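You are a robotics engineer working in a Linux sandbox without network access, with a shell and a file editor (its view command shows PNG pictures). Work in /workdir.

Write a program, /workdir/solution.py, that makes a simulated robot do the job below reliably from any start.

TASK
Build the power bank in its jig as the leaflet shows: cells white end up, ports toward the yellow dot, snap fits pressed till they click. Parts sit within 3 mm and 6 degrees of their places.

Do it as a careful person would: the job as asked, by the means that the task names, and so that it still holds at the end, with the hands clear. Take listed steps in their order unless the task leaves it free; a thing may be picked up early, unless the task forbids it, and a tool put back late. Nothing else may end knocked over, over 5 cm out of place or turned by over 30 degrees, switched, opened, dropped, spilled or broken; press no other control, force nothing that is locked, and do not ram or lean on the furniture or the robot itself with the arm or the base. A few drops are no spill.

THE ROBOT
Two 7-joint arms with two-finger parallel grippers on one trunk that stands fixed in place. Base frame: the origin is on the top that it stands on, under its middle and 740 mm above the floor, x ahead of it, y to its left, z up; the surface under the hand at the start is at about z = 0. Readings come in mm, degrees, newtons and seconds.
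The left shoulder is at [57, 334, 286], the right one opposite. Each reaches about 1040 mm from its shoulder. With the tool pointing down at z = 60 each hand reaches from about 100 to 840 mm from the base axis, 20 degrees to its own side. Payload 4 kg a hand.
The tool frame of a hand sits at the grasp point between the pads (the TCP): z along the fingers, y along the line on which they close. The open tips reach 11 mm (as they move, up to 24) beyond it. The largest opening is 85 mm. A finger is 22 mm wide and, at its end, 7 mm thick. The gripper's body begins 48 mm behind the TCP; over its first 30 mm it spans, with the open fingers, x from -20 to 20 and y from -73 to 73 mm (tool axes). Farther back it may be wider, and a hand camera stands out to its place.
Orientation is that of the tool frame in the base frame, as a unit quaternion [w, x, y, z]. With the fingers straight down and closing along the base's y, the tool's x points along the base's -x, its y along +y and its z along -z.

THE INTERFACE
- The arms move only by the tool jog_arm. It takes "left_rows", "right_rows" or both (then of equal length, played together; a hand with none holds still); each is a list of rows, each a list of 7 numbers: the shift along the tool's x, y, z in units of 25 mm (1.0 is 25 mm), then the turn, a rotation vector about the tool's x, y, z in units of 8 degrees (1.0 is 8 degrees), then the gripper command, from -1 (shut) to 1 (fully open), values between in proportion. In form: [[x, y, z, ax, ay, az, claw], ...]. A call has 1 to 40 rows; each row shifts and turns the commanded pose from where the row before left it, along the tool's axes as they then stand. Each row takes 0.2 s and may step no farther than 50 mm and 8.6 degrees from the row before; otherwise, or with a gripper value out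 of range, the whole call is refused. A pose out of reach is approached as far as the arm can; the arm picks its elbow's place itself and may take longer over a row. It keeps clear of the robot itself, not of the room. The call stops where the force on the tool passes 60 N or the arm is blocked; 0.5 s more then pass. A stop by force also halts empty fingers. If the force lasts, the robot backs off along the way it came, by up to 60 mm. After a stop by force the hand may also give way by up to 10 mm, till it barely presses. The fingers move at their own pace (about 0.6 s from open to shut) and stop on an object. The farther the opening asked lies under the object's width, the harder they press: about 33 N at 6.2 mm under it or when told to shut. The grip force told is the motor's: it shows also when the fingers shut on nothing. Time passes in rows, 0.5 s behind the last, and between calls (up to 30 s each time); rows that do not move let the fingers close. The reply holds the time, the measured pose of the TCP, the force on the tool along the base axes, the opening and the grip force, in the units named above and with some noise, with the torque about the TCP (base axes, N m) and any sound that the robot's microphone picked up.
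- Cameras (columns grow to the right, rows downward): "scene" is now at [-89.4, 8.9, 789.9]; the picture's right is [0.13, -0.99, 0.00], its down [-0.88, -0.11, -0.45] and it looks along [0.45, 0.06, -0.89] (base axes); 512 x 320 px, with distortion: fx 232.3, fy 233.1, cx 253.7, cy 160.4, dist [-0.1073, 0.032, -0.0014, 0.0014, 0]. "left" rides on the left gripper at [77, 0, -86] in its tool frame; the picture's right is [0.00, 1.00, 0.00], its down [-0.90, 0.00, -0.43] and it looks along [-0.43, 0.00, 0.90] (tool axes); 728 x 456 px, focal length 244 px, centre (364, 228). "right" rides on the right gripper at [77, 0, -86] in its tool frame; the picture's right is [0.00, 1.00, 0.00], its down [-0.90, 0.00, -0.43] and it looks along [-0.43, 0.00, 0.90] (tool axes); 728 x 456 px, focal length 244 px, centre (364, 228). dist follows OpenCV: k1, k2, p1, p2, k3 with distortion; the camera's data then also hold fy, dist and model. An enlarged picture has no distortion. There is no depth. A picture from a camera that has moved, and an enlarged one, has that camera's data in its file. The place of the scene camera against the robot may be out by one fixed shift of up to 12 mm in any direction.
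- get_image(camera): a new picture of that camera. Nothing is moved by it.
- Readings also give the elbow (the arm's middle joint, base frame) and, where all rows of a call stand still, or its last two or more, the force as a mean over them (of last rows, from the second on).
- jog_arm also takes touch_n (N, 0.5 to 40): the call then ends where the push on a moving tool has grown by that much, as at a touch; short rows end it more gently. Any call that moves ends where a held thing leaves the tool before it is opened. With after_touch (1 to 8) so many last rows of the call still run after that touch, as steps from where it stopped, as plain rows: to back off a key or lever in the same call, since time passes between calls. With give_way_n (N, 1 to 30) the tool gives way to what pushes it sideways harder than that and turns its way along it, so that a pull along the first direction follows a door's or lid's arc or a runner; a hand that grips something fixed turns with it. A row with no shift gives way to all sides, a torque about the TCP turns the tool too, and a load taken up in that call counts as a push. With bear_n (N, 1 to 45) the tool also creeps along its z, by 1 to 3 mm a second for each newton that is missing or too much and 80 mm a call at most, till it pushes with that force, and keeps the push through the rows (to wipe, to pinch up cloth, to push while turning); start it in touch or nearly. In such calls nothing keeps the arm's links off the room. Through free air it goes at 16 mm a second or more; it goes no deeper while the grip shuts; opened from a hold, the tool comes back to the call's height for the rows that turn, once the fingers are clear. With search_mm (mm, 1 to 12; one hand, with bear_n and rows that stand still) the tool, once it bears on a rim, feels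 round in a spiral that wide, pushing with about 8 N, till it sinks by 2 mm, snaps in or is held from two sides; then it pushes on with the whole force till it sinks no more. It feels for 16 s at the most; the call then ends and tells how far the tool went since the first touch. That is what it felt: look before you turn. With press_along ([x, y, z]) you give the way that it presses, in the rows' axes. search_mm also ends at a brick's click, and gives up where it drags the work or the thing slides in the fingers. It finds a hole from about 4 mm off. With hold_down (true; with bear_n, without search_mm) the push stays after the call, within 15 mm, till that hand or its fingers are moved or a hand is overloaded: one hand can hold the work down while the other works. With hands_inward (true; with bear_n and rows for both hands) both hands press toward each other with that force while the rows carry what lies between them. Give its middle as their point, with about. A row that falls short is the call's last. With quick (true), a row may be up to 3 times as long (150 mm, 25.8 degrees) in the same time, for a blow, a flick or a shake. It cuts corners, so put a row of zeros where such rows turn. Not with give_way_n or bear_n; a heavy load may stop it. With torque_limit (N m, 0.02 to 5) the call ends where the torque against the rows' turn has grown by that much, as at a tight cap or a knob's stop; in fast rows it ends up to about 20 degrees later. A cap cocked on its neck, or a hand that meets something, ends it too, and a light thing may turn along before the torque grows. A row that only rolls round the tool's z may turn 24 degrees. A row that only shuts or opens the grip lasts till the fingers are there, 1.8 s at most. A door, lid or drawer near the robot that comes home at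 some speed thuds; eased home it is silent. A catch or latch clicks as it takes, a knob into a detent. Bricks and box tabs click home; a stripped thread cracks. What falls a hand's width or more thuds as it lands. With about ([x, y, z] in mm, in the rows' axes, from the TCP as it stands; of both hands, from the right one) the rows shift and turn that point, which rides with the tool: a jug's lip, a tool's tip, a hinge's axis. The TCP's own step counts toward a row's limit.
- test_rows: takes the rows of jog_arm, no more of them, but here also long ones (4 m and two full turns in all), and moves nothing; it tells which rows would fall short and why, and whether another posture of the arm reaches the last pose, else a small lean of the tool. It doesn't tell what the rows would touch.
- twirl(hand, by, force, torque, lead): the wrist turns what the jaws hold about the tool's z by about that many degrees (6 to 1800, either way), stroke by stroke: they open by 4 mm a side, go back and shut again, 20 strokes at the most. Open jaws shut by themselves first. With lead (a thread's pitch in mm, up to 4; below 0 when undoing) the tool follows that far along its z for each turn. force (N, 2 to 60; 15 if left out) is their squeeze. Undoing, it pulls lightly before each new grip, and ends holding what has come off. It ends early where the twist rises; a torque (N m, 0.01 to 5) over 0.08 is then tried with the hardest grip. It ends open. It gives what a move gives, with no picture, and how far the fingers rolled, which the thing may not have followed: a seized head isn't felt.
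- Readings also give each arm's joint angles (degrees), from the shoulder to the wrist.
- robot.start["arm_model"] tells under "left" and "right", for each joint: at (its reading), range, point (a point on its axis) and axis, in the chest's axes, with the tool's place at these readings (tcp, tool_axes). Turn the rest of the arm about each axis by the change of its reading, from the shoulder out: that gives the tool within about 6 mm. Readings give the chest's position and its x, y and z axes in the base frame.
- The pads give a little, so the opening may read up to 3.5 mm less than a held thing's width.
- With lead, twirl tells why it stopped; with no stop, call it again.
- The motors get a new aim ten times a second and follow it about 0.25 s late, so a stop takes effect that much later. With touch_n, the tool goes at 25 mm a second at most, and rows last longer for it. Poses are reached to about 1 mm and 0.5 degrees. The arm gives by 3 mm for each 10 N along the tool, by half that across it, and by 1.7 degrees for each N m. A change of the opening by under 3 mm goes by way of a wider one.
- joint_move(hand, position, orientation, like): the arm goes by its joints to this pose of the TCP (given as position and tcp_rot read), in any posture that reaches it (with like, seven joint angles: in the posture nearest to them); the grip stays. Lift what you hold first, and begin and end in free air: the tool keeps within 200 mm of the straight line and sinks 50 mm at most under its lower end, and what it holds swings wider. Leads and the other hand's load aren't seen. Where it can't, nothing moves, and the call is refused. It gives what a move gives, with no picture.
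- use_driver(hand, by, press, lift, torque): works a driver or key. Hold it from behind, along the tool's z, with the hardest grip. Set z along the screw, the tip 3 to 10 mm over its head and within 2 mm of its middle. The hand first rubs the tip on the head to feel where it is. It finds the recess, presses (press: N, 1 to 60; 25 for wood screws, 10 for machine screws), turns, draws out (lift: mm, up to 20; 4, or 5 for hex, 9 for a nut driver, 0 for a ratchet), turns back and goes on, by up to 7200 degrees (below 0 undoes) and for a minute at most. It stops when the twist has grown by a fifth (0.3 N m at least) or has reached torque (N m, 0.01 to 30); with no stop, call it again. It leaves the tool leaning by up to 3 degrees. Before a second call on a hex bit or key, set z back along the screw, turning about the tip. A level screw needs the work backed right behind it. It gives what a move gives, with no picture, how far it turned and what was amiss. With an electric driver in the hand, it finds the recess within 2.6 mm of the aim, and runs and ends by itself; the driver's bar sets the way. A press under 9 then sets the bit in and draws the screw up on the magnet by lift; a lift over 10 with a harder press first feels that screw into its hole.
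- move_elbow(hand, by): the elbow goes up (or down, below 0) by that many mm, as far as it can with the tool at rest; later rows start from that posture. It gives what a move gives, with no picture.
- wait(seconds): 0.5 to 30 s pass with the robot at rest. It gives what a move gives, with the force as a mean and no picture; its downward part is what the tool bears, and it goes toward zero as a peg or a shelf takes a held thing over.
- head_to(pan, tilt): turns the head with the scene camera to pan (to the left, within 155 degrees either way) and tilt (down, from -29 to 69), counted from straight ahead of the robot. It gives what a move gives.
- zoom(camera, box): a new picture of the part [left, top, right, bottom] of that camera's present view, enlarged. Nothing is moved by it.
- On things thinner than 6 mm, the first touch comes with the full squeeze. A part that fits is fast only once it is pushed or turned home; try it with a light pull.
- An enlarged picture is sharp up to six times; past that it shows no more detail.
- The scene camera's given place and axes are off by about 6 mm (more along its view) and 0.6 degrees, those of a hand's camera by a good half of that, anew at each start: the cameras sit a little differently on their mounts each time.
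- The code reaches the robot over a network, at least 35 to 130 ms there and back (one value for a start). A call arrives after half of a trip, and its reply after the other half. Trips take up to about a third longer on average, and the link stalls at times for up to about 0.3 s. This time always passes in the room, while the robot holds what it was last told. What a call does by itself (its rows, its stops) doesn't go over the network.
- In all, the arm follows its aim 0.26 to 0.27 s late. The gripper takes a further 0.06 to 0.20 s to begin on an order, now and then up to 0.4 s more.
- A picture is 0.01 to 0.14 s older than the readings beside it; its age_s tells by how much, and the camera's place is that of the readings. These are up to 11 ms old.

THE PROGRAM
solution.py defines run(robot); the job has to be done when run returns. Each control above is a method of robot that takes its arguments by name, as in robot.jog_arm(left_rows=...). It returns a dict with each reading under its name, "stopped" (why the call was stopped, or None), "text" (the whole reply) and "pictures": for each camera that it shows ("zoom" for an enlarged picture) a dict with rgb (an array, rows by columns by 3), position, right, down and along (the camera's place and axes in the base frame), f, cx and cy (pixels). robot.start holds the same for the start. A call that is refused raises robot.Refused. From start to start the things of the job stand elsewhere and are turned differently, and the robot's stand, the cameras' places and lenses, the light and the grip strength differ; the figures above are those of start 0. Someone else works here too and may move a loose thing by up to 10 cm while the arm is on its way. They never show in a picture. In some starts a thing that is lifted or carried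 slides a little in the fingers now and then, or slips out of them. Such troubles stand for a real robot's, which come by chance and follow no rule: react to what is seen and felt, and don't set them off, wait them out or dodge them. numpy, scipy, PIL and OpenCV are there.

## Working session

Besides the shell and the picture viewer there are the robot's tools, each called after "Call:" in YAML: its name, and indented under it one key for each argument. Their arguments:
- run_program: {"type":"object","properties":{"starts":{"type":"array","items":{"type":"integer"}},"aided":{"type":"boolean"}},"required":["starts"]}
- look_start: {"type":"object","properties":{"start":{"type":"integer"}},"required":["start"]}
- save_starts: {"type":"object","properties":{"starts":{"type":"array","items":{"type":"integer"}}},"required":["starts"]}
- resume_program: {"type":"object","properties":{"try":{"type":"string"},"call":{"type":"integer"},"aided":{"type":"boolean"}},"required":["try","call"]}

Start 0 reads:
time: 0.0
left_position: [471.1, 271.3, 337.2]
left_tcp_rot: [0.001, 0.0, 1.0, 0.0]
left_force: [-0.1, -0.3, -0.3]
left_moment: [0.02, 0.01, 0.01]
left_gripper_width: 85.4
left_grip_force: 0.0
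left_joint angles: [-33.7, 26.0, -65.0, 82.8, 23.4, 85.8, 149.3]
left_elbow: [203.0, 440.2, 665.8]
right_position: [442.2, -126.0, 294.5]
right_tcp_rot: [0.0, 0.0, 1.0, 0.0]
right_force: [0.2, -0.1, -0.4]
right_moment: [-0.01, 0.01, -0.02]
right_gripper_width: 85.3
right_grip_force: 0.0
right_joint angles: [2.8, 22.0, -36.5, 86.2, 13.2, 76.2, 139.5]
right_elbow: [215.6, -329.8, 677.5]
chest position: [-0.1, 0.1, 285.8]
chest axes: [[1.0, 0.0, 0.0], [0.0, 1.0, 0.0], [0.0, 0.0, 1.0]]
head pan, tilt: [7.2, 63.1]
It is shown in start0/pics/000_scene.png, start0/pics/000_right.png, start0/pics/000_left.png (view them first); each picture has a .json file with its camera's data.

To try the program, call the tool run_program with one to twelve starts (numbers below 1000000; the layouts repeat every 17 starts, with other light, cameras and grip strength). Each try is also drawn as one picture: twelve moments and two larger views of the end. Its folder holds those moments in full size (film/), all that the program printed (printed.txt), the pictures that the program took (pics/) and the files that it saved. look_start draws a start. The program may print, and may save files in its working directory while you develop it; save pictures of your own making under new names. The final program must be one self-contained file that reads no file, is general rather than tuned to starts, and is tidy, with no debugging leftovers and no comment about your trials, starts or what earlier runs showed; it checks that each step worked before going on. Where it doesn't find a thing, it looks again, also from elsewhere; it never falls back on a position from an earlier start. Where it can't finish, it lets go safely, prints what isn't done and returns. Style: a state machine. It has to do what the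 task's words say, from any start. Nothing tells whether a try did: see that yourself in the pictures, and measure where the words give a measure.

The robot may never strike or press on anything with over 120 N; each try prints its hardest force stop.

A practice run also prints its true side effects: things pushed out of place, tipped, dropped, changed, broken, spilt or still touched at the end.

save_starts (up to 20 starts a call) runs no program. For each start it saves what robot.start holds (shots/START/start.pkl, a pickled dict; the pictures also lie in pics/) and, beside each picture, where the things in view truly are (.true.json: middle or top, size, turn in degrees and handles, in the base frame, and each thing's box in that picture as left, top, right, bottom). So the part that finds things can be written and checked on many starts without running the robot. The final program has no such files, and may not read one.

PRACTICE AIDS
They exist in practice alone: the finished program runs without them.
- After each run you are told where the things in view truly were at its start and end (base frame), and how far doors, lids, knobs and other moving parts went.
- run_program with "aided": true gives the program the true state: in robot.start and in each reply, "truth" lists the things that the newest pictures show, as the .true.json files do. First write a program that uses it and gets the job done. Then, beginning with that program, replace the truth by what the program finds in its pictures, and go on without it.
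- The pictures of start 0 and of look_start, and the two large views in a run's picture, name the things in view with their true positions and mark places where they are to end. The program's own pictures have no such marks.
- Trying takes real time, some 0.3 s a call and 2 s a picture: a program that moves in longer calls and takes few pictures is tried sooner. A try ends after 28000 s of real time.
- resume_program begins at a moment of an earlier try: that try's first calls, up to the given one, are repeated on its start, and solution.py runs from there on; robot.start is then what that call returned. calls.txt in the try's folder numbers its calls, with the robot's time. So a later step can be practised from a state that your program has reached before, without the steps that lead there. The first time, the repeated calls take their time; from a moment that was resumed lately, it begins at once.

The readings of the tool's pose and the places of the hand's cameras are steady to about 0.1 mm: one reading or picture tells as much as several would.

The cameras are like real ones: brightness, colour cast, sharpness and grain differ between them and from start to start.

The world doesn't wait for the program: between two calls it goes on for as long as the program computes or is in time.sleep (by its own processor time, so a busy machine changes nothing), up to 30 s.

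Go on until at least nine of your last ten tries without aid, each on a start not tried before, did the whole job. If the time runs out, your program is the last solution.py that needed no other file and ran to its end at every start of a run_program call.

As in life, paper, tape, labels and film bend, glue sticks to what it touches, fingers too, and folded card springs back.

```bash
cd /workdir; ls -laR . | head -50; cat start0/pics/*.json
```

```text
.:
total 16
drwxr-xr-x  4 agent agent 4096 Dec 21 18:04 .
drwxr-xr-x 22 root  root  4096 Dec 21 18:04 ..
drwxr-xr-x  2 agent agent 4096 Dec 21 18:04 pics
drwxr-xr-x  3 agent agent 4096 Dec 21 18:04 start0

./pics:
total 8
drwxr-xr-x 2 agent agent 4096 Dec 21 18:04 .
drwxr-xr-x 4 agent agent 4096 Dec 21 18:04 ..

./start0:
total 12
drwxr-xr-x 3 agent agent 4096 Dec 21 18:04 .
drwxr-xr-x 4 agent agent 4096 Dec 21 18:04 ..
drwxr-xr-x 2 agent agent 4096 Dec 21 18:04 pics

./start0/pics:
total 1092
drwxr-xr-x 2 agent agent   4096 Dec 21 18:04 .
drwxr-xr-x 3 agent agent   4096 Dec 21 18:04 ..
-rw-r--r-- 1 agent agent    192 Jan  1  1970 000_left.json
-rw-r--r-- 1 agent agent 428805 Jan  1  1970 000_left.png
-rw-r--r-- 1 agent agent    189 Jan  1  1970 000_right.json
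-rw-r--r-- 1 agent agent 426786 Jan  1  1970 000_right.png
-rw-r--r-- 1 agent agent    269 Jan  1  1970 000_scene.json
-rw-r--r-- 1 agent agent 235790 Jan  1  1970 000_scene.png
{"position": [394.3, 270.7, 422.8], "right": [-0.0011, 1.0, 0.0004], "down": [0.9024, 0.0008, 0.4309], "along": [0.4309, 0.0008, -0.9024], "f": 244.1, "cx": 364.0, "cy": 228.0, "age_s": 0.035}{"position": [365.1, -126.1, 380.7], "right": [-0.0005, 1.0, 0.0003], "down": [0.9028, 0.0002, 0.43], "along": [0.43, 0.0005, -0.9028], "f": 244.1, "cx": 364.0, "cy": 228.0, "age_s": 0.019}{"position": [-89.4, 8.9, 789.9], "right": [0.1259, -0.992, 0.0], "down": [-0.8845, -0.1122, -0.4528], "along": [0.4492, 0.057, -0.8916], "f": 232.3, "cx": 253.7, "cy": 160.4, "fy": 233.1, "dist": [-0.1073, 0.032, -0.0014, 0.0014, 0], "model": "radial", "age_s": 0.048}
```

View /workdir/start0/pics/000_scene.png

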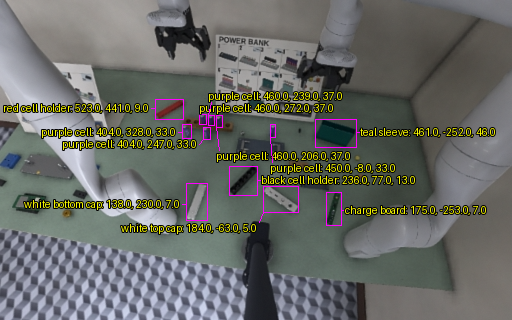

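View /workdir/start0/pics/000_right.png

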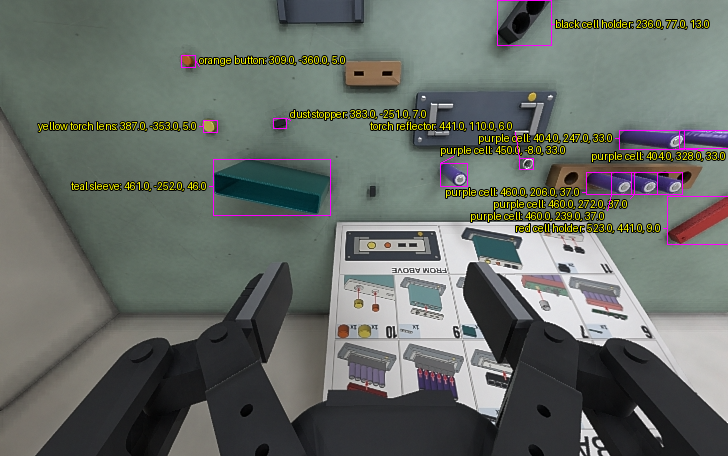

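View /workdir/start0/pics/000_left.png

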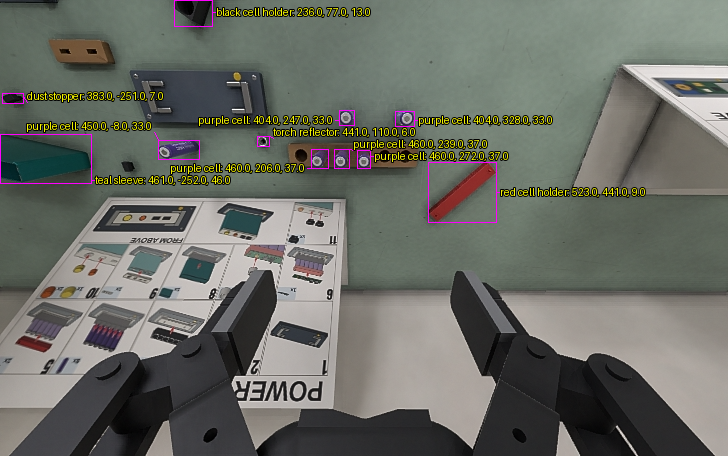

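Call:
save_starts:
  starts: [0,1,2,3,4,5,6,7,8,9,10,11,12,13,14,15,16]

```text
shots/0: start.pkl, pics/000_scene.true.json, pics/000_right.true.json, pics/000_left.true.json
shots/1: start.pkl, pics/000_scene.true.json, pics/000_right.true.json, pics/000_left.true.json
shots/2: start.pkl, pics/000_scene.true.json, pics/000_right.true.json, pics/000_left.true.json
shots/3: start.pkl, pics/000_scene.true.json, pics/000_right.true.json, pics/000_left.true.json
shots/4: start.pkl, pics/000_scene.true.json, pics/000_right.true.json, pics/000_left.true.json
shots/5: start.pkl, pics/000_scene.true.json, pics/000_right.true.json, pics/000_left.true.json
shots/6: start.pkl, pics/000_scene.true.json, pics/000_right.true.json, pics/000_left.true.json
shots/7: start.pkl, pics/000_scene.true.json, pics/000_right.true.json, pics/000_left.true.json
shots/8: start.pkl, pics/000_scene.true.json, pics/000_right.true.json, pics/000_left.true.json
shots/9: start.pkl, pics/000_scene.true.json, pics/000_right.true.json, pics/000_left.true.json
shots/10: start.pkl, pics/000_scene.true.json, pics/000_right.true.json, pics/000_left.true.json
shots/11: start.pkl, pics/000_scene.true.json, pics/000_right.true.json, pics/000_left.true.json
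shots/12: start.pkl, pics/000_scene.true.json, pics/000_right.true.json, pics/000_left.true.json
shots/13: start.pkl, pics/000_scene.true.json, pics/000_right.true.json, pics/000_left.true.json
shots/14: start.pkl, pics/000_scene.true.json, pics/000_right.true.json, pics/000_left.true.json
shots/15: start.pkl, pics/000_scene.true.json, pics/000_right.true.json, pics/000_left.true.json
shots/16: start.pkl, pics/000_scene.true.json, pics/000_right.true.json, pics/000_left.true.json
```

Call:
look_start:
  start: 1

```text
time: 0.0
left_position: [445.6, 311.3, 259.4]
left_tcp_rot: [0.001, 0.0, 1.0, 0.0]
left_force: [-0.3, 0.4, -0.4]
left_moment: [-0.02, -0.01, -0.03]
left_gripper_width: 85.2
left_grip_force: 0.2
left_joint angles: [-45.0, 28.7, -70.4, 98.7, 28.2, 73.0, 148.1]
left_elbow: [190.6, 474.0, 658.3]
right_position: [374.8, -32.7, 324.9]
right_tcp_rot: [0.0, 0.0, 1.0, 0.0]
right_force: [-0.5, 1.3, 0.0]
right_moment: [0.0, 0.06, 0.0]
right_gripper_width: 85.0
right_grip_force: 0.0
right_joint angles: [40.8, 17.1, -3.3, 82.8, 1.0, 80.1, 135.9]
right_elbow: [159.0, -254.3, 687.2]
chest position: [0.0, 0.0, 285.9]
chest axes: [[1.0, 0.0, 0.0], [0.0, 1.0, 0.0], [0.0, 0.0, 1.0]]
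head pan, tilt: [-4.1, 62.7]
pictures: runs/002_start1/pics/000_scene.png, runs/002_start1/pics/000_right.png, runs/002_start1/pics/000_left.png
```

```bash
cd /workdir; ls shots/0 shots/0/pics; cat shots/0/pics/000_scene.true.json; echo; cat shots/0/pics/000_right.true.json; python3 -c "
import pickle
s=pickle.load(open('shots/0/start.pkl','rb'))
for k,v in s.items():
    if k=='pictures':
        for c,p in v.items(): print(c,{kk:(vv.shape if hasattr(vv,'shape') else vv) for kk,vv in p.items()})
    else: print(k,repr(v))
"; nproc; free -g; python3 -V; pip list 2>/dev/null
```

```text
shots/0:
pics
start.pkl

shots/0/pics:
000_left.json
000_left.png
000_left.true.json
000_right.json
000_right.png
000_right.true.json
000_scene.json
000_scene.png
000_scene.true.json
{"time_s": 0.0, "things": [{"name": "purple cell", "centre": [404.0, 247.0, 33.0], "size": [18.0, 18.0, 66.0], "yaw": -111.0, "tilt": 0, "foot_top_z": [0.0, 66.0], "box": [203, 127, 210, 139]}, {"name": "purple cell", "centre": [404.0, 328.0, 33.0], "size": [18.0, 18.0, 66.0], "yaw": -48.0, "tilt": 0, "foot_top_z": [0.0, 66.0], "box": [182, 124, 191, 138]}, {"name": "purple cell", "centre": [460.0, 272.0, 37.0], "size": [18.0, 18.0, 66.0], "yaw": 16.0, "tilt": 0, "foot_top_z": [4.0, 70.0], "box": [199, 114, 206, 124]}, {"name": "purple cell", "centre": [460.0, 239.0, 37.0], "size": [18.0, 18.0, 66.0], "yaw": 69.0, "tilt": 0, "foot_top_z": [4.0, 70.0], "box": [208, 115, 214, 125]}, {"name": "purple cell", "centre": [460.0, 206.0, 37.0], "size": [18.0, 18.0, 66.0], "yaw": 122.0, "tilt": 0, "foot_top_z": [4.0, 70.0], "box": [216, 115, 222, 127]}, {"name": "purple cell", "centre": [450.0, -8.0, 33.0], "size": [18.0, 18.0, 66.0], "yaw": -141.0, "tilt": 0, "foot_top_z": [0.0, 66.0], "box": [270, 124, 275, 137]},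 {"name": "red cell holder", "centre": [523.0, 441.0, 9.0], "size": [125.0, 23.0, 18.0], "yaw": -44.0, "tilt": 0, "foot_top_z": [0.0, 19.0], "box": [155, 99, 183, 119]}, {"name": "white bottom cap", "centre": [138.0, 230.0, 7.0], "size": [130.0, 28.0, 14.0], "yaw": -8.0, "tilt": 0, "foot_top_z": [0.0, 14.0], "box": [186, 183, 207, 220]}, {"name": "black cell holder", "centre": [236.0, 77.0, 13.0], "size": [125.0, 23.0, 25.0], "yaw": 146.0, "tilt": 0, "foot_top_z": [0.0, 25.0], "box": [229, 166, 257, 195]}, {"name": "charge board", "centre": [175.0, -253.0, 7.0], "size": [122.0, 21.0, 13.0], "yaw": -16.0, "tilt": 0, "foot_top_z": [0.0, 13.0], "box": [326, 192, 341, 225]}, {"name": "torch reflector", "centre": [441.0, 110.0, 6.0], "size": [15.0, 15.0, 11.0], "yaw": 176.0, "tilt": 0, "foot_top_z": [0.0, 11.0]}, {"name": "teal sleeve", "centre": [461.0, -252.0, 46.0], "size": [130.0, 28.0, 92.0], "yaw": -103.0, "tilt": 0, "foot_top_z": [0.0, 92.0], "box": [315, 119, 356, 147]}, {"name": "white top cap", "centre": [184.0, -63.0, 5.0], "size": [130.0, 28.0, 10.0], "yaw": -120.0, "tilt": 0, "foot_top_z": [0.0, 10.0], "box": [263, 186, 298, 212]}, {"name": "orange button", "centre": [309.0, -360.0, 5.0], "size": [12.0, 12.0, 9.0], "yaw": 168.0, "tilt": 0, "foot_top_z": [0.0, 9.0]}, {"name": "yellow torch lens", "centre": [387.0, -353.0, 5.0], "size": [16.0, 16.0, 9.0], "yaw": 113.0, "tilt": 0, "foot_top_z": [0.0, 9.0]}, {"name": "dust stopper", "centre": [383.0, -251.0, 7.0], "size": [16.0, 9.0, 14.0], "yaw": -73.0, "tilt": 0, "foot_top_z": [0.0, 14.0]}]}
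{"time_s": 0.0, "things": [{"name": "purple cell", "centre": [404.0, 247.0, 33.0], "size": [18.0, 18.0, 66.0], "yaw": -111.0, "tilt": 0, "foot_top_z": [0.0, 66.0], "box": [619, 130, 684, 149]}, {"name": "purple cell", "centre": [404.0, 328.0, 33.0], "size": [18.0, 18.0, 66.0], "yaw": -48.0, "tilt": 0, "foot_top_z": [0.0, 66.0], "box": [679, 130, 728, 148]}, {"name": "purple cell", "centre": [460.0, 272.0, 37.0], "size": [18.0, 18.0, 66.0], "yaw": 16.0, "tilt": 0, "foot_top_z": [4.0, 70.0], "box": [634, 172, 682, 194]}, {"name": "purple cell", "centre": [460.0, 239.0, 37.0], "size": [18.0, 18.0, 66.0], "yaw": 69.0, "tilt": 0, "foot_top_z": [4.0, 70.0], "box": [611, 172, 657, 194]}, {"name": "purple cell", "centre": [460.0, 206.0, 37.0], "size": [18.0, 18.0, 66.0], "yaw": 122.0, "tilt": 0, "foot_top_z": [4.0, 70.0], "box": [586, 172, 631, 194]}, {"name": "purple cell", "centre": [450.0, -8.0, 33.0], "size": [18.0, 18.0, 66.0], "yaw": -141.0, "tilt": 0, "foot_top_z": [0.0, 66.0], "box": [440, 163, 467, 186]}, {"name": "red cell holder", "centre": [523.0, 441.0, 9.0], "size": [125.0, 23.0, 18.0], "yaw": -44.0, "tilt": 0, "foot_top_z": [0.0, 19.0], "box": [667, 196, 728, 244]}, {"name": "white bottom cap", "centre": [138.0, 230.0, 7.0], "size": [130.0, 28.0, 14.0], "yaw": -8.0, "tilt": 0, "foot_top_z": [0.0, 14.0]}, {"name": "black cell holder", "centre": [236.0, 77.0, 13.0], "size": [125.0, 23.0, 25.0], "yaw": 146.0, "tilt": 0, "foot_top_z": [0.0, 25.0], "box": [497, 0, 551, 45]}, {"name": "charge board", "centre": [175.0, -253.0, 7.0], "size": [122.0, 21.0, 13.0], "yaw": -16.0, "tilt": 0, "foot_top_z": [0.0, 13.0]}, {"name": "torch reflector", "centre": [441.0, 110.0, 6.0], "size": [15.0, 15.0, 11.0], "yaw": 176.0, "tilt": 0, "foot_top_z": [0.0, 11.0], "box": [519, 158, 533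, 169]}, {"name": "teal sleeve", "centre": [461.0, -252.0, 46.0], "size": [130.0, 28.0, 92.0], "yaw": -103.0, "tilt": 0, "foot_top_z": [0.0, 92.0], "box": [213, 159, 330, 215]}, {"name": "white top cap", "centre": [184.0, -63.0, 5.0], "size": [130.0, 28.0, 10.0], "yaw": -120.0, "tilt": 0, "foot_top_z": [0.0, 10.0]}, {"name": "orange button", "centre": [309.0, -360.0, 5.0], "size": [12.0, 12.0, 9.0], "yaw": 168.0, "tilt": 0, "foot_top_z": [0.0, 9.0], "box": [181, 55, 195, 67]}, {"name": "yellow torch lens", "centre": [387.0, -353.0, 5.0], "size": [16.0, 16.0, 9.0], "yaw": 113.0, "tilt": 0, "foot_top_z": [0.0, 9.0], "box": [203, 120, 217, 132]}, {"name": "dust stopper", "centre": [383.0, -251.0, 7.0], "size": [16.0, 9.0, 14.0], "yaw": -73.0, "tilt": 0, "foot_top_z": [0.0, 14.0], "box": [273, 118, 286, 128]}]}stopped None
text 'time: 0.0\nleft_position: [471.1, 271.3, 337.2]\nleft_tcp_rot: [0.001, 0.0, 1.0, 0.0]\nleft_force: [-0.1, -0.3, -0.3]\nleft_moment: [0.02, 0.01, 0.01]\nleft_gripper_width: 85.4\nleft_grip_force: 0.0\nleft_joint angles: [-33.7, 26.0, -65.0, 82.8, 23.4, 85.8, 149.3]\nleft_elbow: [203.0, 440.2, 665.8]\nright_position: [442.2, -126.0, 294.5]\nright_tcp_rot: [0.0, 0.0, 1.0, 0.0]\nright_force: [0.2, -0.1, -0.4]\nright_moment: [-0.01, 0.01, -0.02]\nright_gripper_width: 85.3\nright_grip_force: 0.0\nright_joint angles: [2.8, 22.0, -36.5, 86.2, 13.2, 76.2, 139.5]\nright_elbow: [215.6, -329.8, 677.5]\nchest position: [-0.1, 0.1, 285.8]\nchest axes: [[1.0, 0.0, 0.0], [0.0, 1.0, 0.0], [0.0, 0.0, 1.0]]\nhead pan, tilt: [7.2, 63.1]'
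time 0.0
left_position [471.1, 271.3, 337.2]
left_tcp_rot [0.001, 0.0, 1.0, 0.0]
left_force [-0.1, -0.3, -0.3]
left_moment [0.02, 0.01, 0.01]
left_gripper_width 85.4
left_grip_force 0.0
left_joint angles [-33.7, 26.0, -65.0, 82.8, 23.4, 85.8, 149.3]
left_elbow [203.0, 440.2, 665.8]
right_position [442.2, -126.0, 294.5]
right_tcp_rot [0.0, 0.0, 1.0, 0.0]
right_force [0.2, -0.1, -0.4]
right_moment [-0.01, 0.01, -0.02]
right_gripper_width 85.3
right_grip_force 0.0
right_joint angles [2.8, 22.0, -36.5, 86.2, 13.2, 76.2, 139.5]
right_elbow [215.6, -329.8, 677.5]
chest position [-0.1, 0.1, 285.8]
chest axes [[1.0, 0.0, 0.0], [0.0, 1.0, 0.0], [0.0, 0.0, 1.0]]
head pan, tilt [7.2, 63.1]
scene {'position': (3,), 'right': (3,), 'down': (3,), 'along': (3,), 'f': 232.3, 'cx': 253.7, 'cy': 160.4, 'fy': 233.1, 'dist': (5,), 'model': 'radial', 'age_s': 0.048, 'rgb': (320, 512, 3)}
right {'position': (3,), 'right': (3,), 'down': (3,), 'along': (3,), 'f': 244.1, 'cx': 364.0, 'cy': 228.0, 'age_s': 0.019, 'rgb': (456, 728, 3)}
left {'position': (3,), 'right': (3,), 'down': (3,), 'along': (3,), 'f': 244.1, 'cx': 364.0, 'cy': 228.0, 'age_s': 0.035, 'rgb': (456, 728, 3)}
arm_model {'left': {'at': [-33.66, 25.97, -64.98, 82.82, 23.45, 85.83, 149.29], 'range': [[-175.0, 175.0], [-126.0, 126.0], [-175.0, 175.0], [2.0, 145.0], [-175.0, 175.0], [-117.0, 117.0], [-175.0, 175.0]], 'point': [[60.0, 330.0, -128.3], [57.0, 334.5, 0.0], [130.2, 390.8, 189.2], [204.0, 436.8, 380.8], [380.0, 325.6, 368.5], [470.8, 271.6, 360.9], [470.9, 271.3, 193.5]], 'axis': [[0.0, 0.0, -1.0], [-0.5543, 0.8323, 0.0], [0.3645, 0.2427, 0.899], [0.4436, 0.8036, -0.3968], [0.8579, -0.5088, -0.0714], [0.5101, 0.8601, 0.0], [0.0011, -0.0006, -1.0]], 'slides': [False, False, False, False, False, False, False], 'tcp': [471.1, 271.2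, 51.4], 'tool_axes': [[-1.0, -0.0006, -0.0011], [-0.0006, 1.0, -0.0006], [0.0011, -0.0006, -1.0]]}, 'right': {'at': [2.8, 21.96, -36.49, 86.18, 13.24, 76.22, 139.53], 'range': [[-175.0, 175.0], [-126.0, 126.0], [-175.0, 175.0], [2.0, 145.0], [-175.0, 175.0], [-117.0, 117.0], [-175.0, 175.0]], 'point': [[60.0, -330.0, -128.3], [60.3, -335.4, 0.0], [139.2, -337.9, 195.2], [214.0, -329.1, 391.7], [364.2, -192.8, 343.5], [442.4, -125.9, 318.2], [442.3, -125.8, 150.8]], 'axis': [[0.0, 0.0, 1.0], [-0.0489, 0.9988, 0.0], [-0.3735, -0.0183, -0.9274], [-0.5902, 0.7761, 0.2224], [-0.739, -0.6302, 0.2382], [-0.6489, 0.7609, -0.0001], [0.0, 0.0001, 1.0]], 'slides': [False, False, False, False, False, False, False], 'tcp': [442.3, -125.8, 8.7], 'tool_axes': [[-1.0, 0.0001, 0.0], [0.0001, 1.0, -0.0001], [0.0, -0.0001, -1.0]]}}
2
               total        used        free      shared  buff/cache   available
Mem:               3           0           3           0           0           3
Swap:              0           0           0
Python 3.13.15
```

View /workdir/runs/002_start1/pics/000_scene.png

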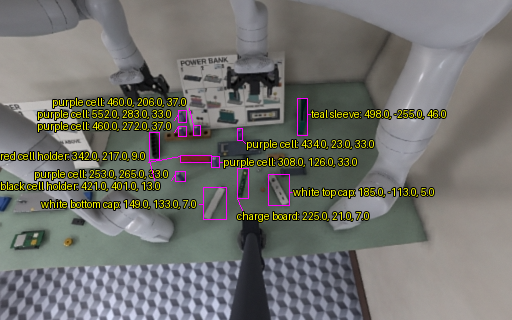

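View /workdir/runs/002_start1/pics/000_right.png

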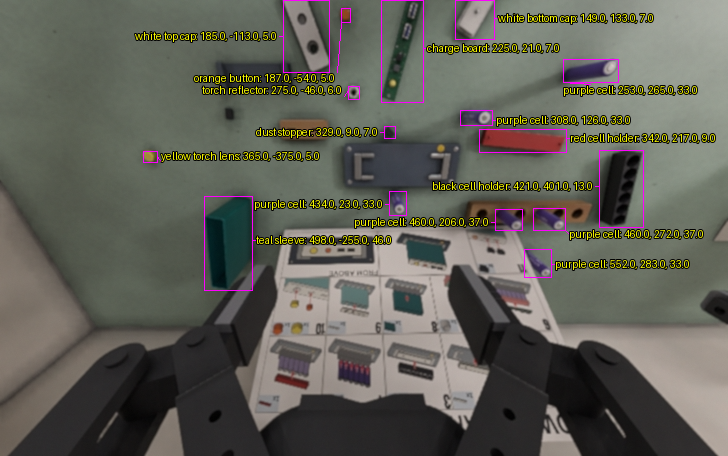

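```bash
cd /workdir; cat > solution.py <<'EOF'
import numpy as np
from PIL import Image
def run(robot):
    s=robot.start
    print([a for a in dir(robot) if not a.startswith('_')])
    print(s.keys())
    print(s.get('truth'))
    r=robot.zoom(camera='right', box=[320,210,620,420])
    print(r['text']); print({k:(v.shape if hasattr(v,'shape') and k=='rgb' else v) for k,v in r['pictures']['zoom'].items()})
    r=robot.zoom(camera='right', box=[400,70,570,170])
    print(r['text']); print({k:(v.shape if hasattr(v,'shape') and k=='rgb' else v) for k,v in r['pictures']['zoom'].items()})
    r=robot.jog_arm(left_rows=[[0,2,0,0,0,0,1]]*4, right_rows=[[0,-2,0,0,0,0,1]]*4)
    print(r['text']); print(r['pictures'].keys())
    r=robot.head_to(pan=5,tilt=45)
    print(r['text']); print(r['pictures'].keys())
    r=robot.get_image(camera='scene')
    print(r['text']); print(r.keys())
    r=robot.zoom(camera='scene', box=[190,90,330,190])
    print(r['text']); print({k:(v.shape if hasattr(v,'shape') and k=='rgb' else v) for k,v in r['pictures']['zoom'].items()})
EOF
```

```text
(no output)
```

Call:
run_program:
  starts: [0]
  aided: true

```text
start 0: the program ran to its end; ended at 4 s after 6 calls; force stops 0; side effects: none; picture: runs/003_start0/film.png
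truly, at the start (base frame, mm): purple cell middle [404.0, 247.0, 33.0], turned -111.0 degrees; purple cell middle [404.0, 328.0, 33.0], turned -48.0 degrees; purple cell middle [460.0, 272.0, 37.0], turned 16.0 degrees; purple cell middle [460.0, 239.0, 37.0], turned 69.0 degrees; purple cell middle [460.0, 206.0, 37.0], turned 122.0 degrees; purple cell middle [450.0, -8.0, 33.0], turned -141.0 degrees; red cell holder middle [523.0, 441.0, 9.0], turned -44.0 degrees; white bottom cap middle [138.0, 230.0, 7.0], turned -8.0 degrees; black cell holder middle [236.0, 77.0, 13.0], turned 146.0 degrees; charge board middle [175.0, -253.0, 7.0], turned -16.0 degrees; torch reflector middle [441.0, 110.0, 6.0], turned 176.0 degrees; teal sleeve middle [461.0, -252.0, 46.0], turned -103.0 degrees; white top cap middle [184.0, -63.0, 5.0], turned -120.0 degrees; orange button middle [309.0, -360.0, 5.0], turned 168.0 degrees; yellow torch lens middle [387.0, -353.0, 5.0], turned 113.0 degrees; dust stopper middle [383.0, -251.0, 7.0], turned -73.0 degrees
truly, at the end (base frame, mm): purple cell middle [404.0, 247.0, 33.0], turned -111.0 degrees; purple cell middle [404.0, 328.0, 33.0], turned -48.0 degrees; purple cell middle [460.0, 272.0, 37.0], turned 16.0 degrees; purple cell middle [460.0, 239.0, 37.0], turned 69.0 degrees; purple cell middle [460.0, 206.0, 37.0], turned 122.0 degrees; purple cell middle [450.0, -8.0, 33.0], turned -141.0 degrees; red cell holder middle [523.0, 441.0, 9.0], turned -44.0 degrees; white bottom cap middle [138.0, 230.0, 7.0], turned -8.0 degrees; black cell holder middle [236.0, 77.0, 13.0], turned 146.0 degrees; charge board middle [175.0, -253.0, 7.0], turned -16.0 degrees; torch reflector middle [441.0, 110.0, 6.0], turned 176.0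 degrees; teal sleeve middle [461.0, -252.0, 46.0], turned -103.0 degrees; white top cap middle [184.0, -63.0, 5.0], turned -120.0 degrees; orange button middle [309.0, -360.0, 5.0], turned 168.0 degrees; yellow torch lens middle [387.0, -353.0, 5.0], turned 113.0 degrees; dust stopper middle [383.0, -251.0, 7.0], turned -73.0 degrees
': array([ 365.1, -126.2,  380.7]), 'right': array([-1.e-04,  1.e+00, -2.e-04]), 'down': array([9.029e-01, 1.000e-04, 4.298e-01]), 'along': array([ 4.298e-01, -1.000e-04, -9.029e-01]), 'f': 530.0, 'cx': 133.8, 'cy': 39.1, 'age_s': 0.022, 'rgb': (456, 728, 3)}
4.28 times; it has an f, cx and cy of its own
{'position': array([ 365.1, -126.3,  380.7]), 'right': array([ 1.e-04,  1.e+00, -2.e-04]), 'down': array([0.9029, 0.    , 0.4299]), 'along': array([ 4.299e-01, -2.000e-04, -9.029e-01]), 'f': 1045.3, 'cx': -154.2, 'cy': 690.5, 'age_s': 0.026, 'rgb': (456, 728, 3)}
time: 2.3
left_position: [468.1, 470.8, 337.4]
left_tcp_rot: [0.0, -0.001, 1.0, 0.0]
left_force: [0.8, -0.7, 0.5]
left_moment: [0.0, -0.01, 0.01]
left_gripper_width: 85.4
left_grip_force: 0.0
left_joint angles: [-61.5, 33.9, -75.9, 79.6, 32.8, 90.9, 168.9]
left_elbow: [160.0, 535.7, 636.9]
right_position: [443.3, -326.3, 294.3]
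right_tcp_rot: [0.0, 0.0, 1.0, 0.0]
right_force: [0.5, 0.4, -0.2]
right_moment: [0.0, 0.03, 0.02]
right_gripper_width: 85.3
right_grip_force: 0.1
right_joint angles: [-25.5, 14.1, -32.6, 95.2, 7.9, 73.0, 171.3]
right_elbow: [148.6, -378.9, 694.8]
left joints allow a turn about the tool's z of: [30.0, -360.0]
right joints allow a turn about the tool's z of: [360.0, -60.0]
chest position: [-0.1, 0.1, 285.8]
chest axes: [[1.0, 0.0, 0.0], [0.0, 1.0, 0.0], [0.0, 0.0, 1.0]]
head pan, tilt: [7.2, 63.1]
dict_keys([])
time: 3.5
left_position: [468.1, 470.7, 337.4]
left_tcp_rot: [0.001, 0.0, 1.0, 0.0]
left_force: [-0.2, -0.3, 0.0]
left_moment: [0.02, 0.03, 0.0]
left_gripper_width: 85.4
left_grip_force: 0.1
left_joint angles: [-61.6, 33.9, -75.9, 79.6, 32.8, 90.9, 168.9]
left_elbow: [160.0, 535.7, 636.9]
right_position: [443.2, -326.3, 294.3]
right_tcp_rot: [0.0, 0.0, 1.0, 0.0]
right_force: [0.4, 0.5, 0.2]
right_moment: [-0.01, 0.01, -0.04]
right_gripper_width: 85.3
right_grip_force: 0.0
right_joint angles: [-25.5, 14.1, -32.6, 95.2, 7.9, 73.0, 171.3]
right_elbow: [148.6, -378.9, 694.8]
chest position: [-0.1, 0.1, 285.8]
chest axes: [[1.0, 0.0, 0.0], [0.0, 1.0, 0.0], [0.0, 0.0, 1.0]]
head pan, tilt: [5.1, 45.0]
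dict_keys([])
taken
dict_keys(['stopped', 'text', 'taken', 'truth', 'pictures'])
3.16 times; it has an f, cx and cy of its own
{'position': array([-66.4,   8.2, 816.2]), 'right': array([ 0.0881, -0.9961,  0.    ]), 'down': array([-0.7045, -0.0623, -0.707 ]), 'along': array([ 0.7042,  0.0623, -0.7072]), 'f': 733.5, 'cx': 235.7, 'cy': 225.4, 'age_s': 0.032, 'rgb': (320, 512, 3)}
```

```bash
cd /workdir; ls -R runs/003_start0; head -c 2500 runs/003_start0/printed.txt; cat runs/003_start0/calls.txt
```

```text
runs/003_start0:
calls.txt
film
film.png
pics
printed.txt
solution.py

runs/003_start0/film:
00_0s.png
01_0s.png
02_0s.png
03_4s.png
04_4s.png
05_4s.png
06_4s.png
07_4s.png
08_4s.png
09_4s.png
10_4s.png
11_4s.png

runs/003_start0/pics:
000_left.json
000_left.png
000_right.json
000_right.png
000_scene.json
000_scene.png
001_zoom.json
001_zoom.png
002_zoom.json
002_zoom.png
005_scene.json
005_scene.png
006_zoom.json
006_zoom.png
['Refused', 'start']
dict_keys(['stopped', 'text', 'time', 'left_position', 'left_tcp_rot', 'left_force', 'left_moment', 'left_gripper_width', 'left_grip_force', 'left_joint angles', 'left_elbow', 'right_position', 'right_tcp_rot', 'right_force', 'right_moment', 'right_gripper_width', 'right_grip_force', 'right_joint angles', 'right_elbow', 'chest position', 'chest axes', 'head pan, tilt', 'truth', 'pictures', 'arm_model'])
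[{'name': 'purple cell', 'centre': [404.0, 247.0, 33.0], 'size': [18.0, 18.0, 66.0], 'yaw': -111.0, 'tilt': 0, 'foot_top_z': [0.0, 66.0]}, {'name': 'purple cell', 'centre': [404.0, 328.0, 33.0], 'size': [18.0, 18.0, 66.0], 'yaw': -48.0, 'tilt': 0, 'foot_top_z': [0.0, 66.0]}, {'name': 'purple cell', 'centre': [460.0, 272.0, 37.0], 'size': [18.0, 18.0, 66.0], 'yaw': 16.0, 'tilt': 0, 'foot_top_z': [4.0, 70.0]}, {'name': 'purple cell', 'centre': [460.0, 239.0, 37.0], 'size': [18.0, 18.0, 66.0], 'yaw': 69.0, 'tilt': 0, 'foot_top_z': [4.0, 70.0]}, {'name': 'purple cell', 'centre': [460.0, 206.0, 37.0], 'size': [18.0, 18.0, 66.0], 'yaw': 122.0, 'tilt': 0, 'foot_top_z': [4.0, 70.0]}, {'name': 'purple cell', 'centre': [450.0, -8.0, 33.0], 'size': [18.0, 18.0, 66.0], 'yaw': -141.0, 'tilt': 0, 'foot_top_z': [0.0, 66.0]}, {'name': 'red cell holder', 'centre': [523.0, 441.0, 9.0], 'size': [125.0, 23.0, 18.0], 'yaw': -44.0, 'tilt': 0, 'foot_top_z': [0.0, 19.0]}, {'name': 'white bottom cap', 'centre': [138.0, 230.0, 7.0], 'size': [130.0, 28.0, 14.0], 'yaw': -8.0, 'tilt': 0, 'foot_top_z': [0.0, 14.0]}, {'name': 'black cell holder', 'centre': [236.0, 77.0, 13.0], 'size': [125.0, 23.0, 25.0], 'yaw': 146.0, 'tilt': 0, 'foot_top_z': [0.0, 25.0]}, {'name': 'charge board', 'centre': [175.0, -253.0, 7.0], 'size': [122.0, 21.0, 13.0], 'yaw': -16.0, 'tilt': 0, 'foot_top_z': [0.0, 13.0]}, {'name': 'torch reflector', 'centre': [441.0, 110.0, 6.0], 'size': [15.0, 15.0, 11.0], 'yaw': 176.0, 'tilt': 0, 'foot_top_z': [0.0, 11.0]}, {'name': 'teal sleeve', 'centre': [461.0, -252.0, 46.0], 'size': [130.0, 28.0, 92.0], 'yaw': -103.0, 'tilt': 0, 'foot_top_z': [0.0, 92.0]}, {'name': 'white top cap', 'centre': [184.0, -63.0, 5.0], 'size': [130.0, 28.0, 10.0], 'yaw': -120.0, 'tilt': 0, 'foot_top_z': [0.0, 10.0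]}, {'name': 'orange button', 'centre': [309.0, -360.0, 5.0], 'size': [12.0, 12.0, 9.0], 'yaw': 168.0, 'tilt': 0, 'foot_top_z': [0.0, 9.0]}, {'name': 'yellow torch lens', 'centre': [387.0, -353.0, 5.0], 'size': [16.0, 16.0, 9.0], 'yaw': 113.0, 'tilt': 0, 'foot_top_z': [1 0.1 s zoom
2 0.1 s zoom
3 2.3 s jog_arm
4 3.5 s head_to
5 3.6 s get_image
6 3.6 s zoom
```

View /workdir/runs/003_start0/film.png

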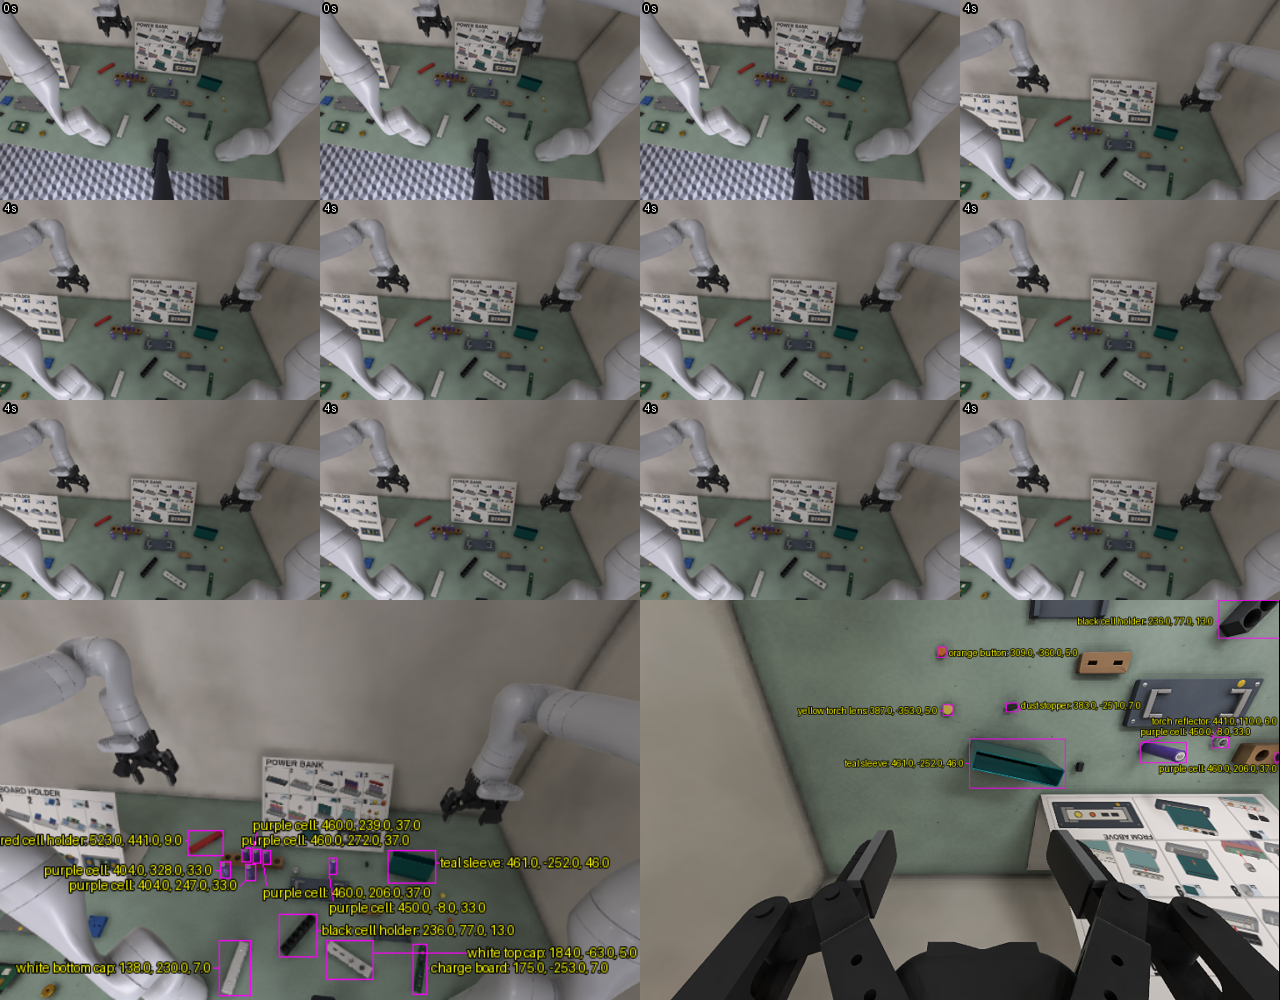

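View /workdir/runs/003_start0/pics/006_zoom.png

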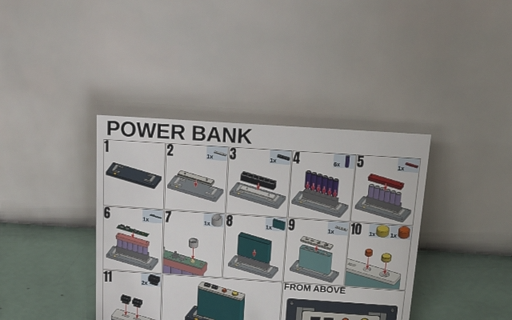

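View /workdir/runs/003_start0/pics/001_zoom.png

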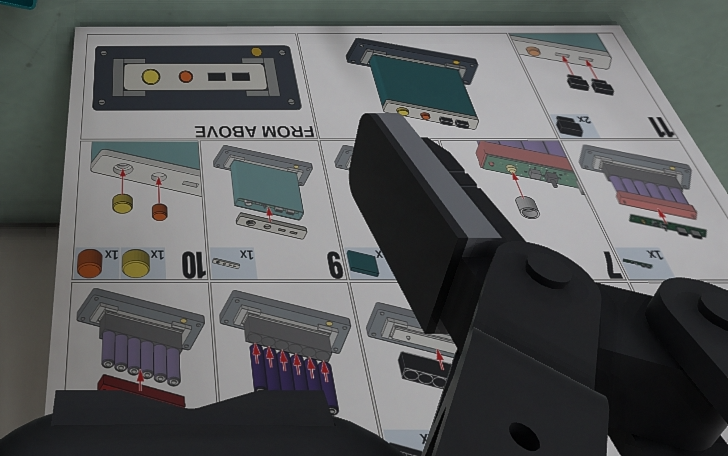

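View /workdir/runs/003_start0/pics/002_zoom.png

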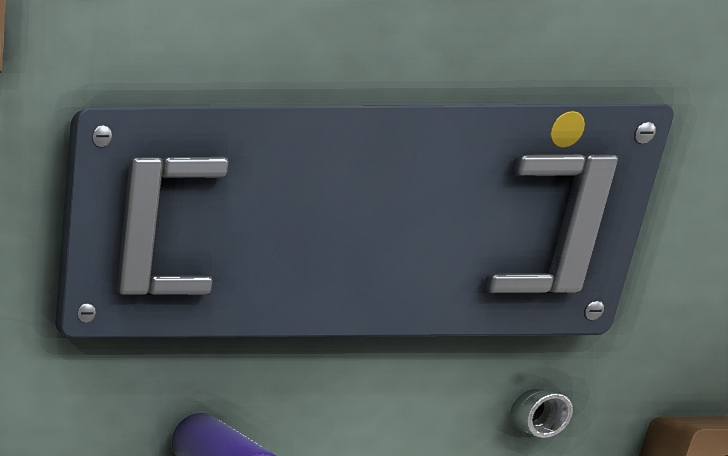

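```bash
mkdir -p /workdir/dev; cd /workdir; cat > dev/lib0.py <<'EOF'
import numpy as np, cv2, pickle, json
from scipy.spatial.transform import Rotation as Rot
def quat2R(q): return Rot.from_quat([q[1],q[2],q[3],q[0]]).as_matrix()
def R2quat(R):
    x,y,z,w=Rot.from_matrix(R).as_quat(); return [float(w),float(x),float(y),float(z)]
def Rz(d): return Rot.from_euler('z',d,degrees=True).as_matrix()
def Ry(d): return Rot.from_euler('y',d,degrees=True).as_matrix()
DOWN=np.diag([-1.,1,-1])
def down(yaw,pitch=0): return Rz(yaw)@DOWN@Ry(pitch)
def project(pic,P):
    d=np.asarray(P,float)-pic['position']
    z=d@pic['along']
    return np.stack([pic['cx']+pic['f']*(d@pic['right'])/z,pic['cy']+pic['f']*(d@pic['down'])/z],-1)
class Bot:
    def __init__(s,robot):
        s.r=robot; s.last=robot.start; s.claw={'left':1.,'right':1.}; s.truth=robot.start.get('truth'); s.base={}
    def upd(s,r):
        if 'left_position' in r: s.last=r
        if 'truth' in r: s.truth=r['truth']
        return r
    def pose(s,h): return np.array(s.last[h+'_position'],float),quat2R(s.last[h+'_tcp_rot'])
    def rows(s,p0,R0,p1,R1,claw,step=40,astep=8,n=None):
        rv=Rot.from_matrix(R0.T@R1).as_rotvec()
        if n is None: n=max(1,int(np.ceil(np.linalg.norm(p1-p0)/step)),int(np.ceil(np.degrees(np.linalg.norm(rv))/astep)))
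        out=[];R=R0
        for i in range(n):
            d=R.T@(p1-p0)/n
            out.append([*(d/25).tolist(),*(np.degrees(rv)/n/8).tolist(),float(claw)])
            R=R@Rot.from_rotvec(rv/n).as_matrix()
        return out
    def move(s,h,p,R=None,claw=None,step=40,astep=8,hold=0,**kw):
        p0,R0=s.pose(h)
        if R is None:R=R0
        if claw is not None: s.claw[h]=claw
        rows=s.rows(p0,R0,np.array(p,float),R,s.claw[h],step,astep)+[[0]*6+[float(s.claw[h])]]*hold
        while rows:
            r=s.upd(s.r.jog_arm(**{h+'_rows':rows[:40]},**kw)); rows=rows[40:]
            if r['stopped']: print('STOPPED',r['stopped']); break
        return r
    def zoom_at(s,h,P,z=6,pic=None):
        p,R=s.pose(h)
        cam={'position':p+R@[77,0,-86],'right':R@[0,1,0],'down':R@[-.9028,0,-.43],'along':R@[-.43,0,.9028],'f':244.1,'cx':364,'cy':228}
        u,v=project(cam,P); w,hh=728/z/2,456/z/2
        u=np.clip(u,w,728-w);v=np.clip(v,hh,456-hh)
        return s.upd(s.r.zoom(camera=h,box=[float(u-w),float(v-hh),float(u+w),float(v+hh)]))['pictures']['zoom']
EOF
cat > dev/e1.py <<'EOF'
def run(robot):
    b=Bot(robot)
    b.move('left',[468,470,337])
    r=b.move('right',[480,0,330],down(0,-25),claw=1)
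    print(r['text'])
    robot.get_image(camera='right')
    robot.head_to(pan=2,tilt=45)
    b.move('right',[440,-330,330],down(0))
    robot.get_image(camera='scene')
    for v in (145,185):
        for u in (185,235):
            robot.zoom(camera='scene',box=[u,v-20,u+85,v+33])
EOF
cat dev/lib0.py dev/e1.py > solution.py
```

```text
(no output)
```

Call:
run_program:
  starts: [0]

```text
start 0: the program ran to its end; ended at 8 s after 10 calls; force stops 0; side effects: none; picture: runs/004_start0/film.png
truly, at the start (base frame, mm): purple cell middle [404.0, 247.0, 33.0], turned -111.0 degrees; purple cell middle [404.0, 328.0, 33.0], turned -48.0 degrees; purple cell middle [460.0, 272.0, 37.0], turned 16.0 degrees; purple cell middle [460.0, 239.0, 37.0], turned 69.0 degrees; purple cell middle [460.0, 206.0, 37.0], turned 122.0 degrees; purple cell middle [450.0, -8.0, 33.0], turned -141.0 degrees; red cell holder middle [523.0, 441.0, 9.0], turned -44.0 degrees; white bottom cap middle [138.0, 230.0, 7.0], turned -8.0 degrees; black cell holder middle [236.0, 77.0, 13.0], turned 146.0 degrees; charge board middle [175.0, -253.0, 7.0], turned -16.0 degrees; torch reflector middle [441.0, 110.0, 6.0], turned 176.0 degrees; teal sleeve middle [461.0, -252.0, 46.0], turned -103.0 degrees; white top cap middle [184.0, -63.0, 5.0], turned -120.0 degrees; orange button middle [309.0, -360.0, 5.0], turned 168.0 degrees; yellow torch lens middle [387.0, -353.0, 5.0], turned 113.0 degrees; dust stopper middle [383.0, -251.0, 7.0], turned -73.0 degrees
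truly, at the end (base frame, mm): purple cell middle [404.0, 247.0, 33.0], turned -111.0 degrees; purple cell middle [404.0, 328.0, 33.0], turned -48.0 degrees; purple cell middle [460.0, 272.0, 37.0], turned 16.0 degrees; purple cell middle [460.0, 239.0, 37.0], turned 69.0 degrees; purple cell middle [460.0, 206.0, 37.0], turned 122.0 degrees; purple cell middle [450.0, -8.0, 33.0], turned -141.0 degrees; red cell holder middle [523.0, 441.0, 9.0], turned -44.0 degrees; white bottom cap middle [138.0, 230.0, 7.0], turned -8.0 degrees; black cell holder middle [236.0, 77.0, 13.0], turned 146.0 degrees; charge board middle [175.0, -253.0, 7.0], turned -16.0 degrees; torch reflector middle [441.0, 110.0, 6.0], turned 176.0 degrees; teal sleeve middle [461.0, -252.0, 46.0], turned -103.0 degrees; white top cap middle [184.0, -63.0, 5.0], turned -120.0 degrees; orange button middle [309.0, -360.0, 5.0], turned 168.0 degrees; yellow torch lens middle [387.0, -353.0, 5.0], turned 113.0 degrees; dust stopper middle [383.0, -251.0, 7.0], turned -73.0 degrees
time: 3.8
left_position: [465.7, 468.4, 338.0]
left_tcp_rot: [0.0, 0.0, 1.0, 0.0]
left_force: [0.8, 0.4, -0.7]
left_moment: [0.02, -0.01, 0.0]
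left_gripper_width: 85.4
left_grip_force: 0.0
left_joint angles: [-62.2, 34.6, -78.0, 80.1, 33.7, 91.4, 167.6]
left_elbow: [160.0, 539.7, 634.9]
right_position: [480.9, 0.3, 329.8]
right_tcp_rot: [0.215, -0.001, 0.977, -0.001]
right_force: [0.5, 0.8, -0.1]
right_moment: [-0.04, 0.0, -0.05]
right_gripper_width: 85.3
right_grip_force: 0.0
right_joint angles: [26.2, 22.0, -32.8, 83.9, 35.4, 66.4, 113.0]
right_elbow: [200.9, -266.6, 675.5]
right joints allow a turn about the tool's z of: [310.0, -70.0]
chest position: [-0.1, 0.1, 285.8]
chest axes: [[1.0, 0.0, 0.0], [0.0, 1.0, 0.0], [0.0, 0.0, 1.0]]
head pan, tilt: [7.2, 63.1]
```

```bash
cd /workdir; ls runs/004_start0/pics; cat > dev/mont.py <<'EOF'
import sys,cv2,numpy as np
out=sys.argv[1]; cols=int(sys.argv[2]); sc=float(sys.argv[3]); fs=sys.argv[4:]
ims=[cv2.imread(f) for f in fs]
w=int(ims[0].shape[1]*sc);h=int(ims[0].shape[0]*sc)
ims=[cv2.resize(i,(w,h),interpolation=cv2.INTER_AREA if sc<1 else cv2.INTER_CUBIC) for i in ims]
for i,f in zip(ims,fs): cv2.putText(i,f.split('/')[-1][:-4],(3,12),0,0.4,(0,255,255),1)
while len(ims)%cols: ims.append(np.zeros_like(ims[0]))
cv2.imwrite(out,np.vstack([np.hstack(ims[i:i+cols]) for i in range(0,len(ims),cols)]))
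EOF
python3 dev/mont.py /tmp/m.png 2 1.4 runs/004_start0/pics/*zoom.png
```

```text
000_left.json
000_left.png
000_right.json
000_right.png
000_scene.json
000_scene.png
003_right.json
003_right.png
007_scene.json
007_scene.png
008_zoom.json
008_zoom.png
009_zoom.json
009_zoom.png
010_zoom.json
010_zoom.png
011_zoom.json
011_zoom.png
```

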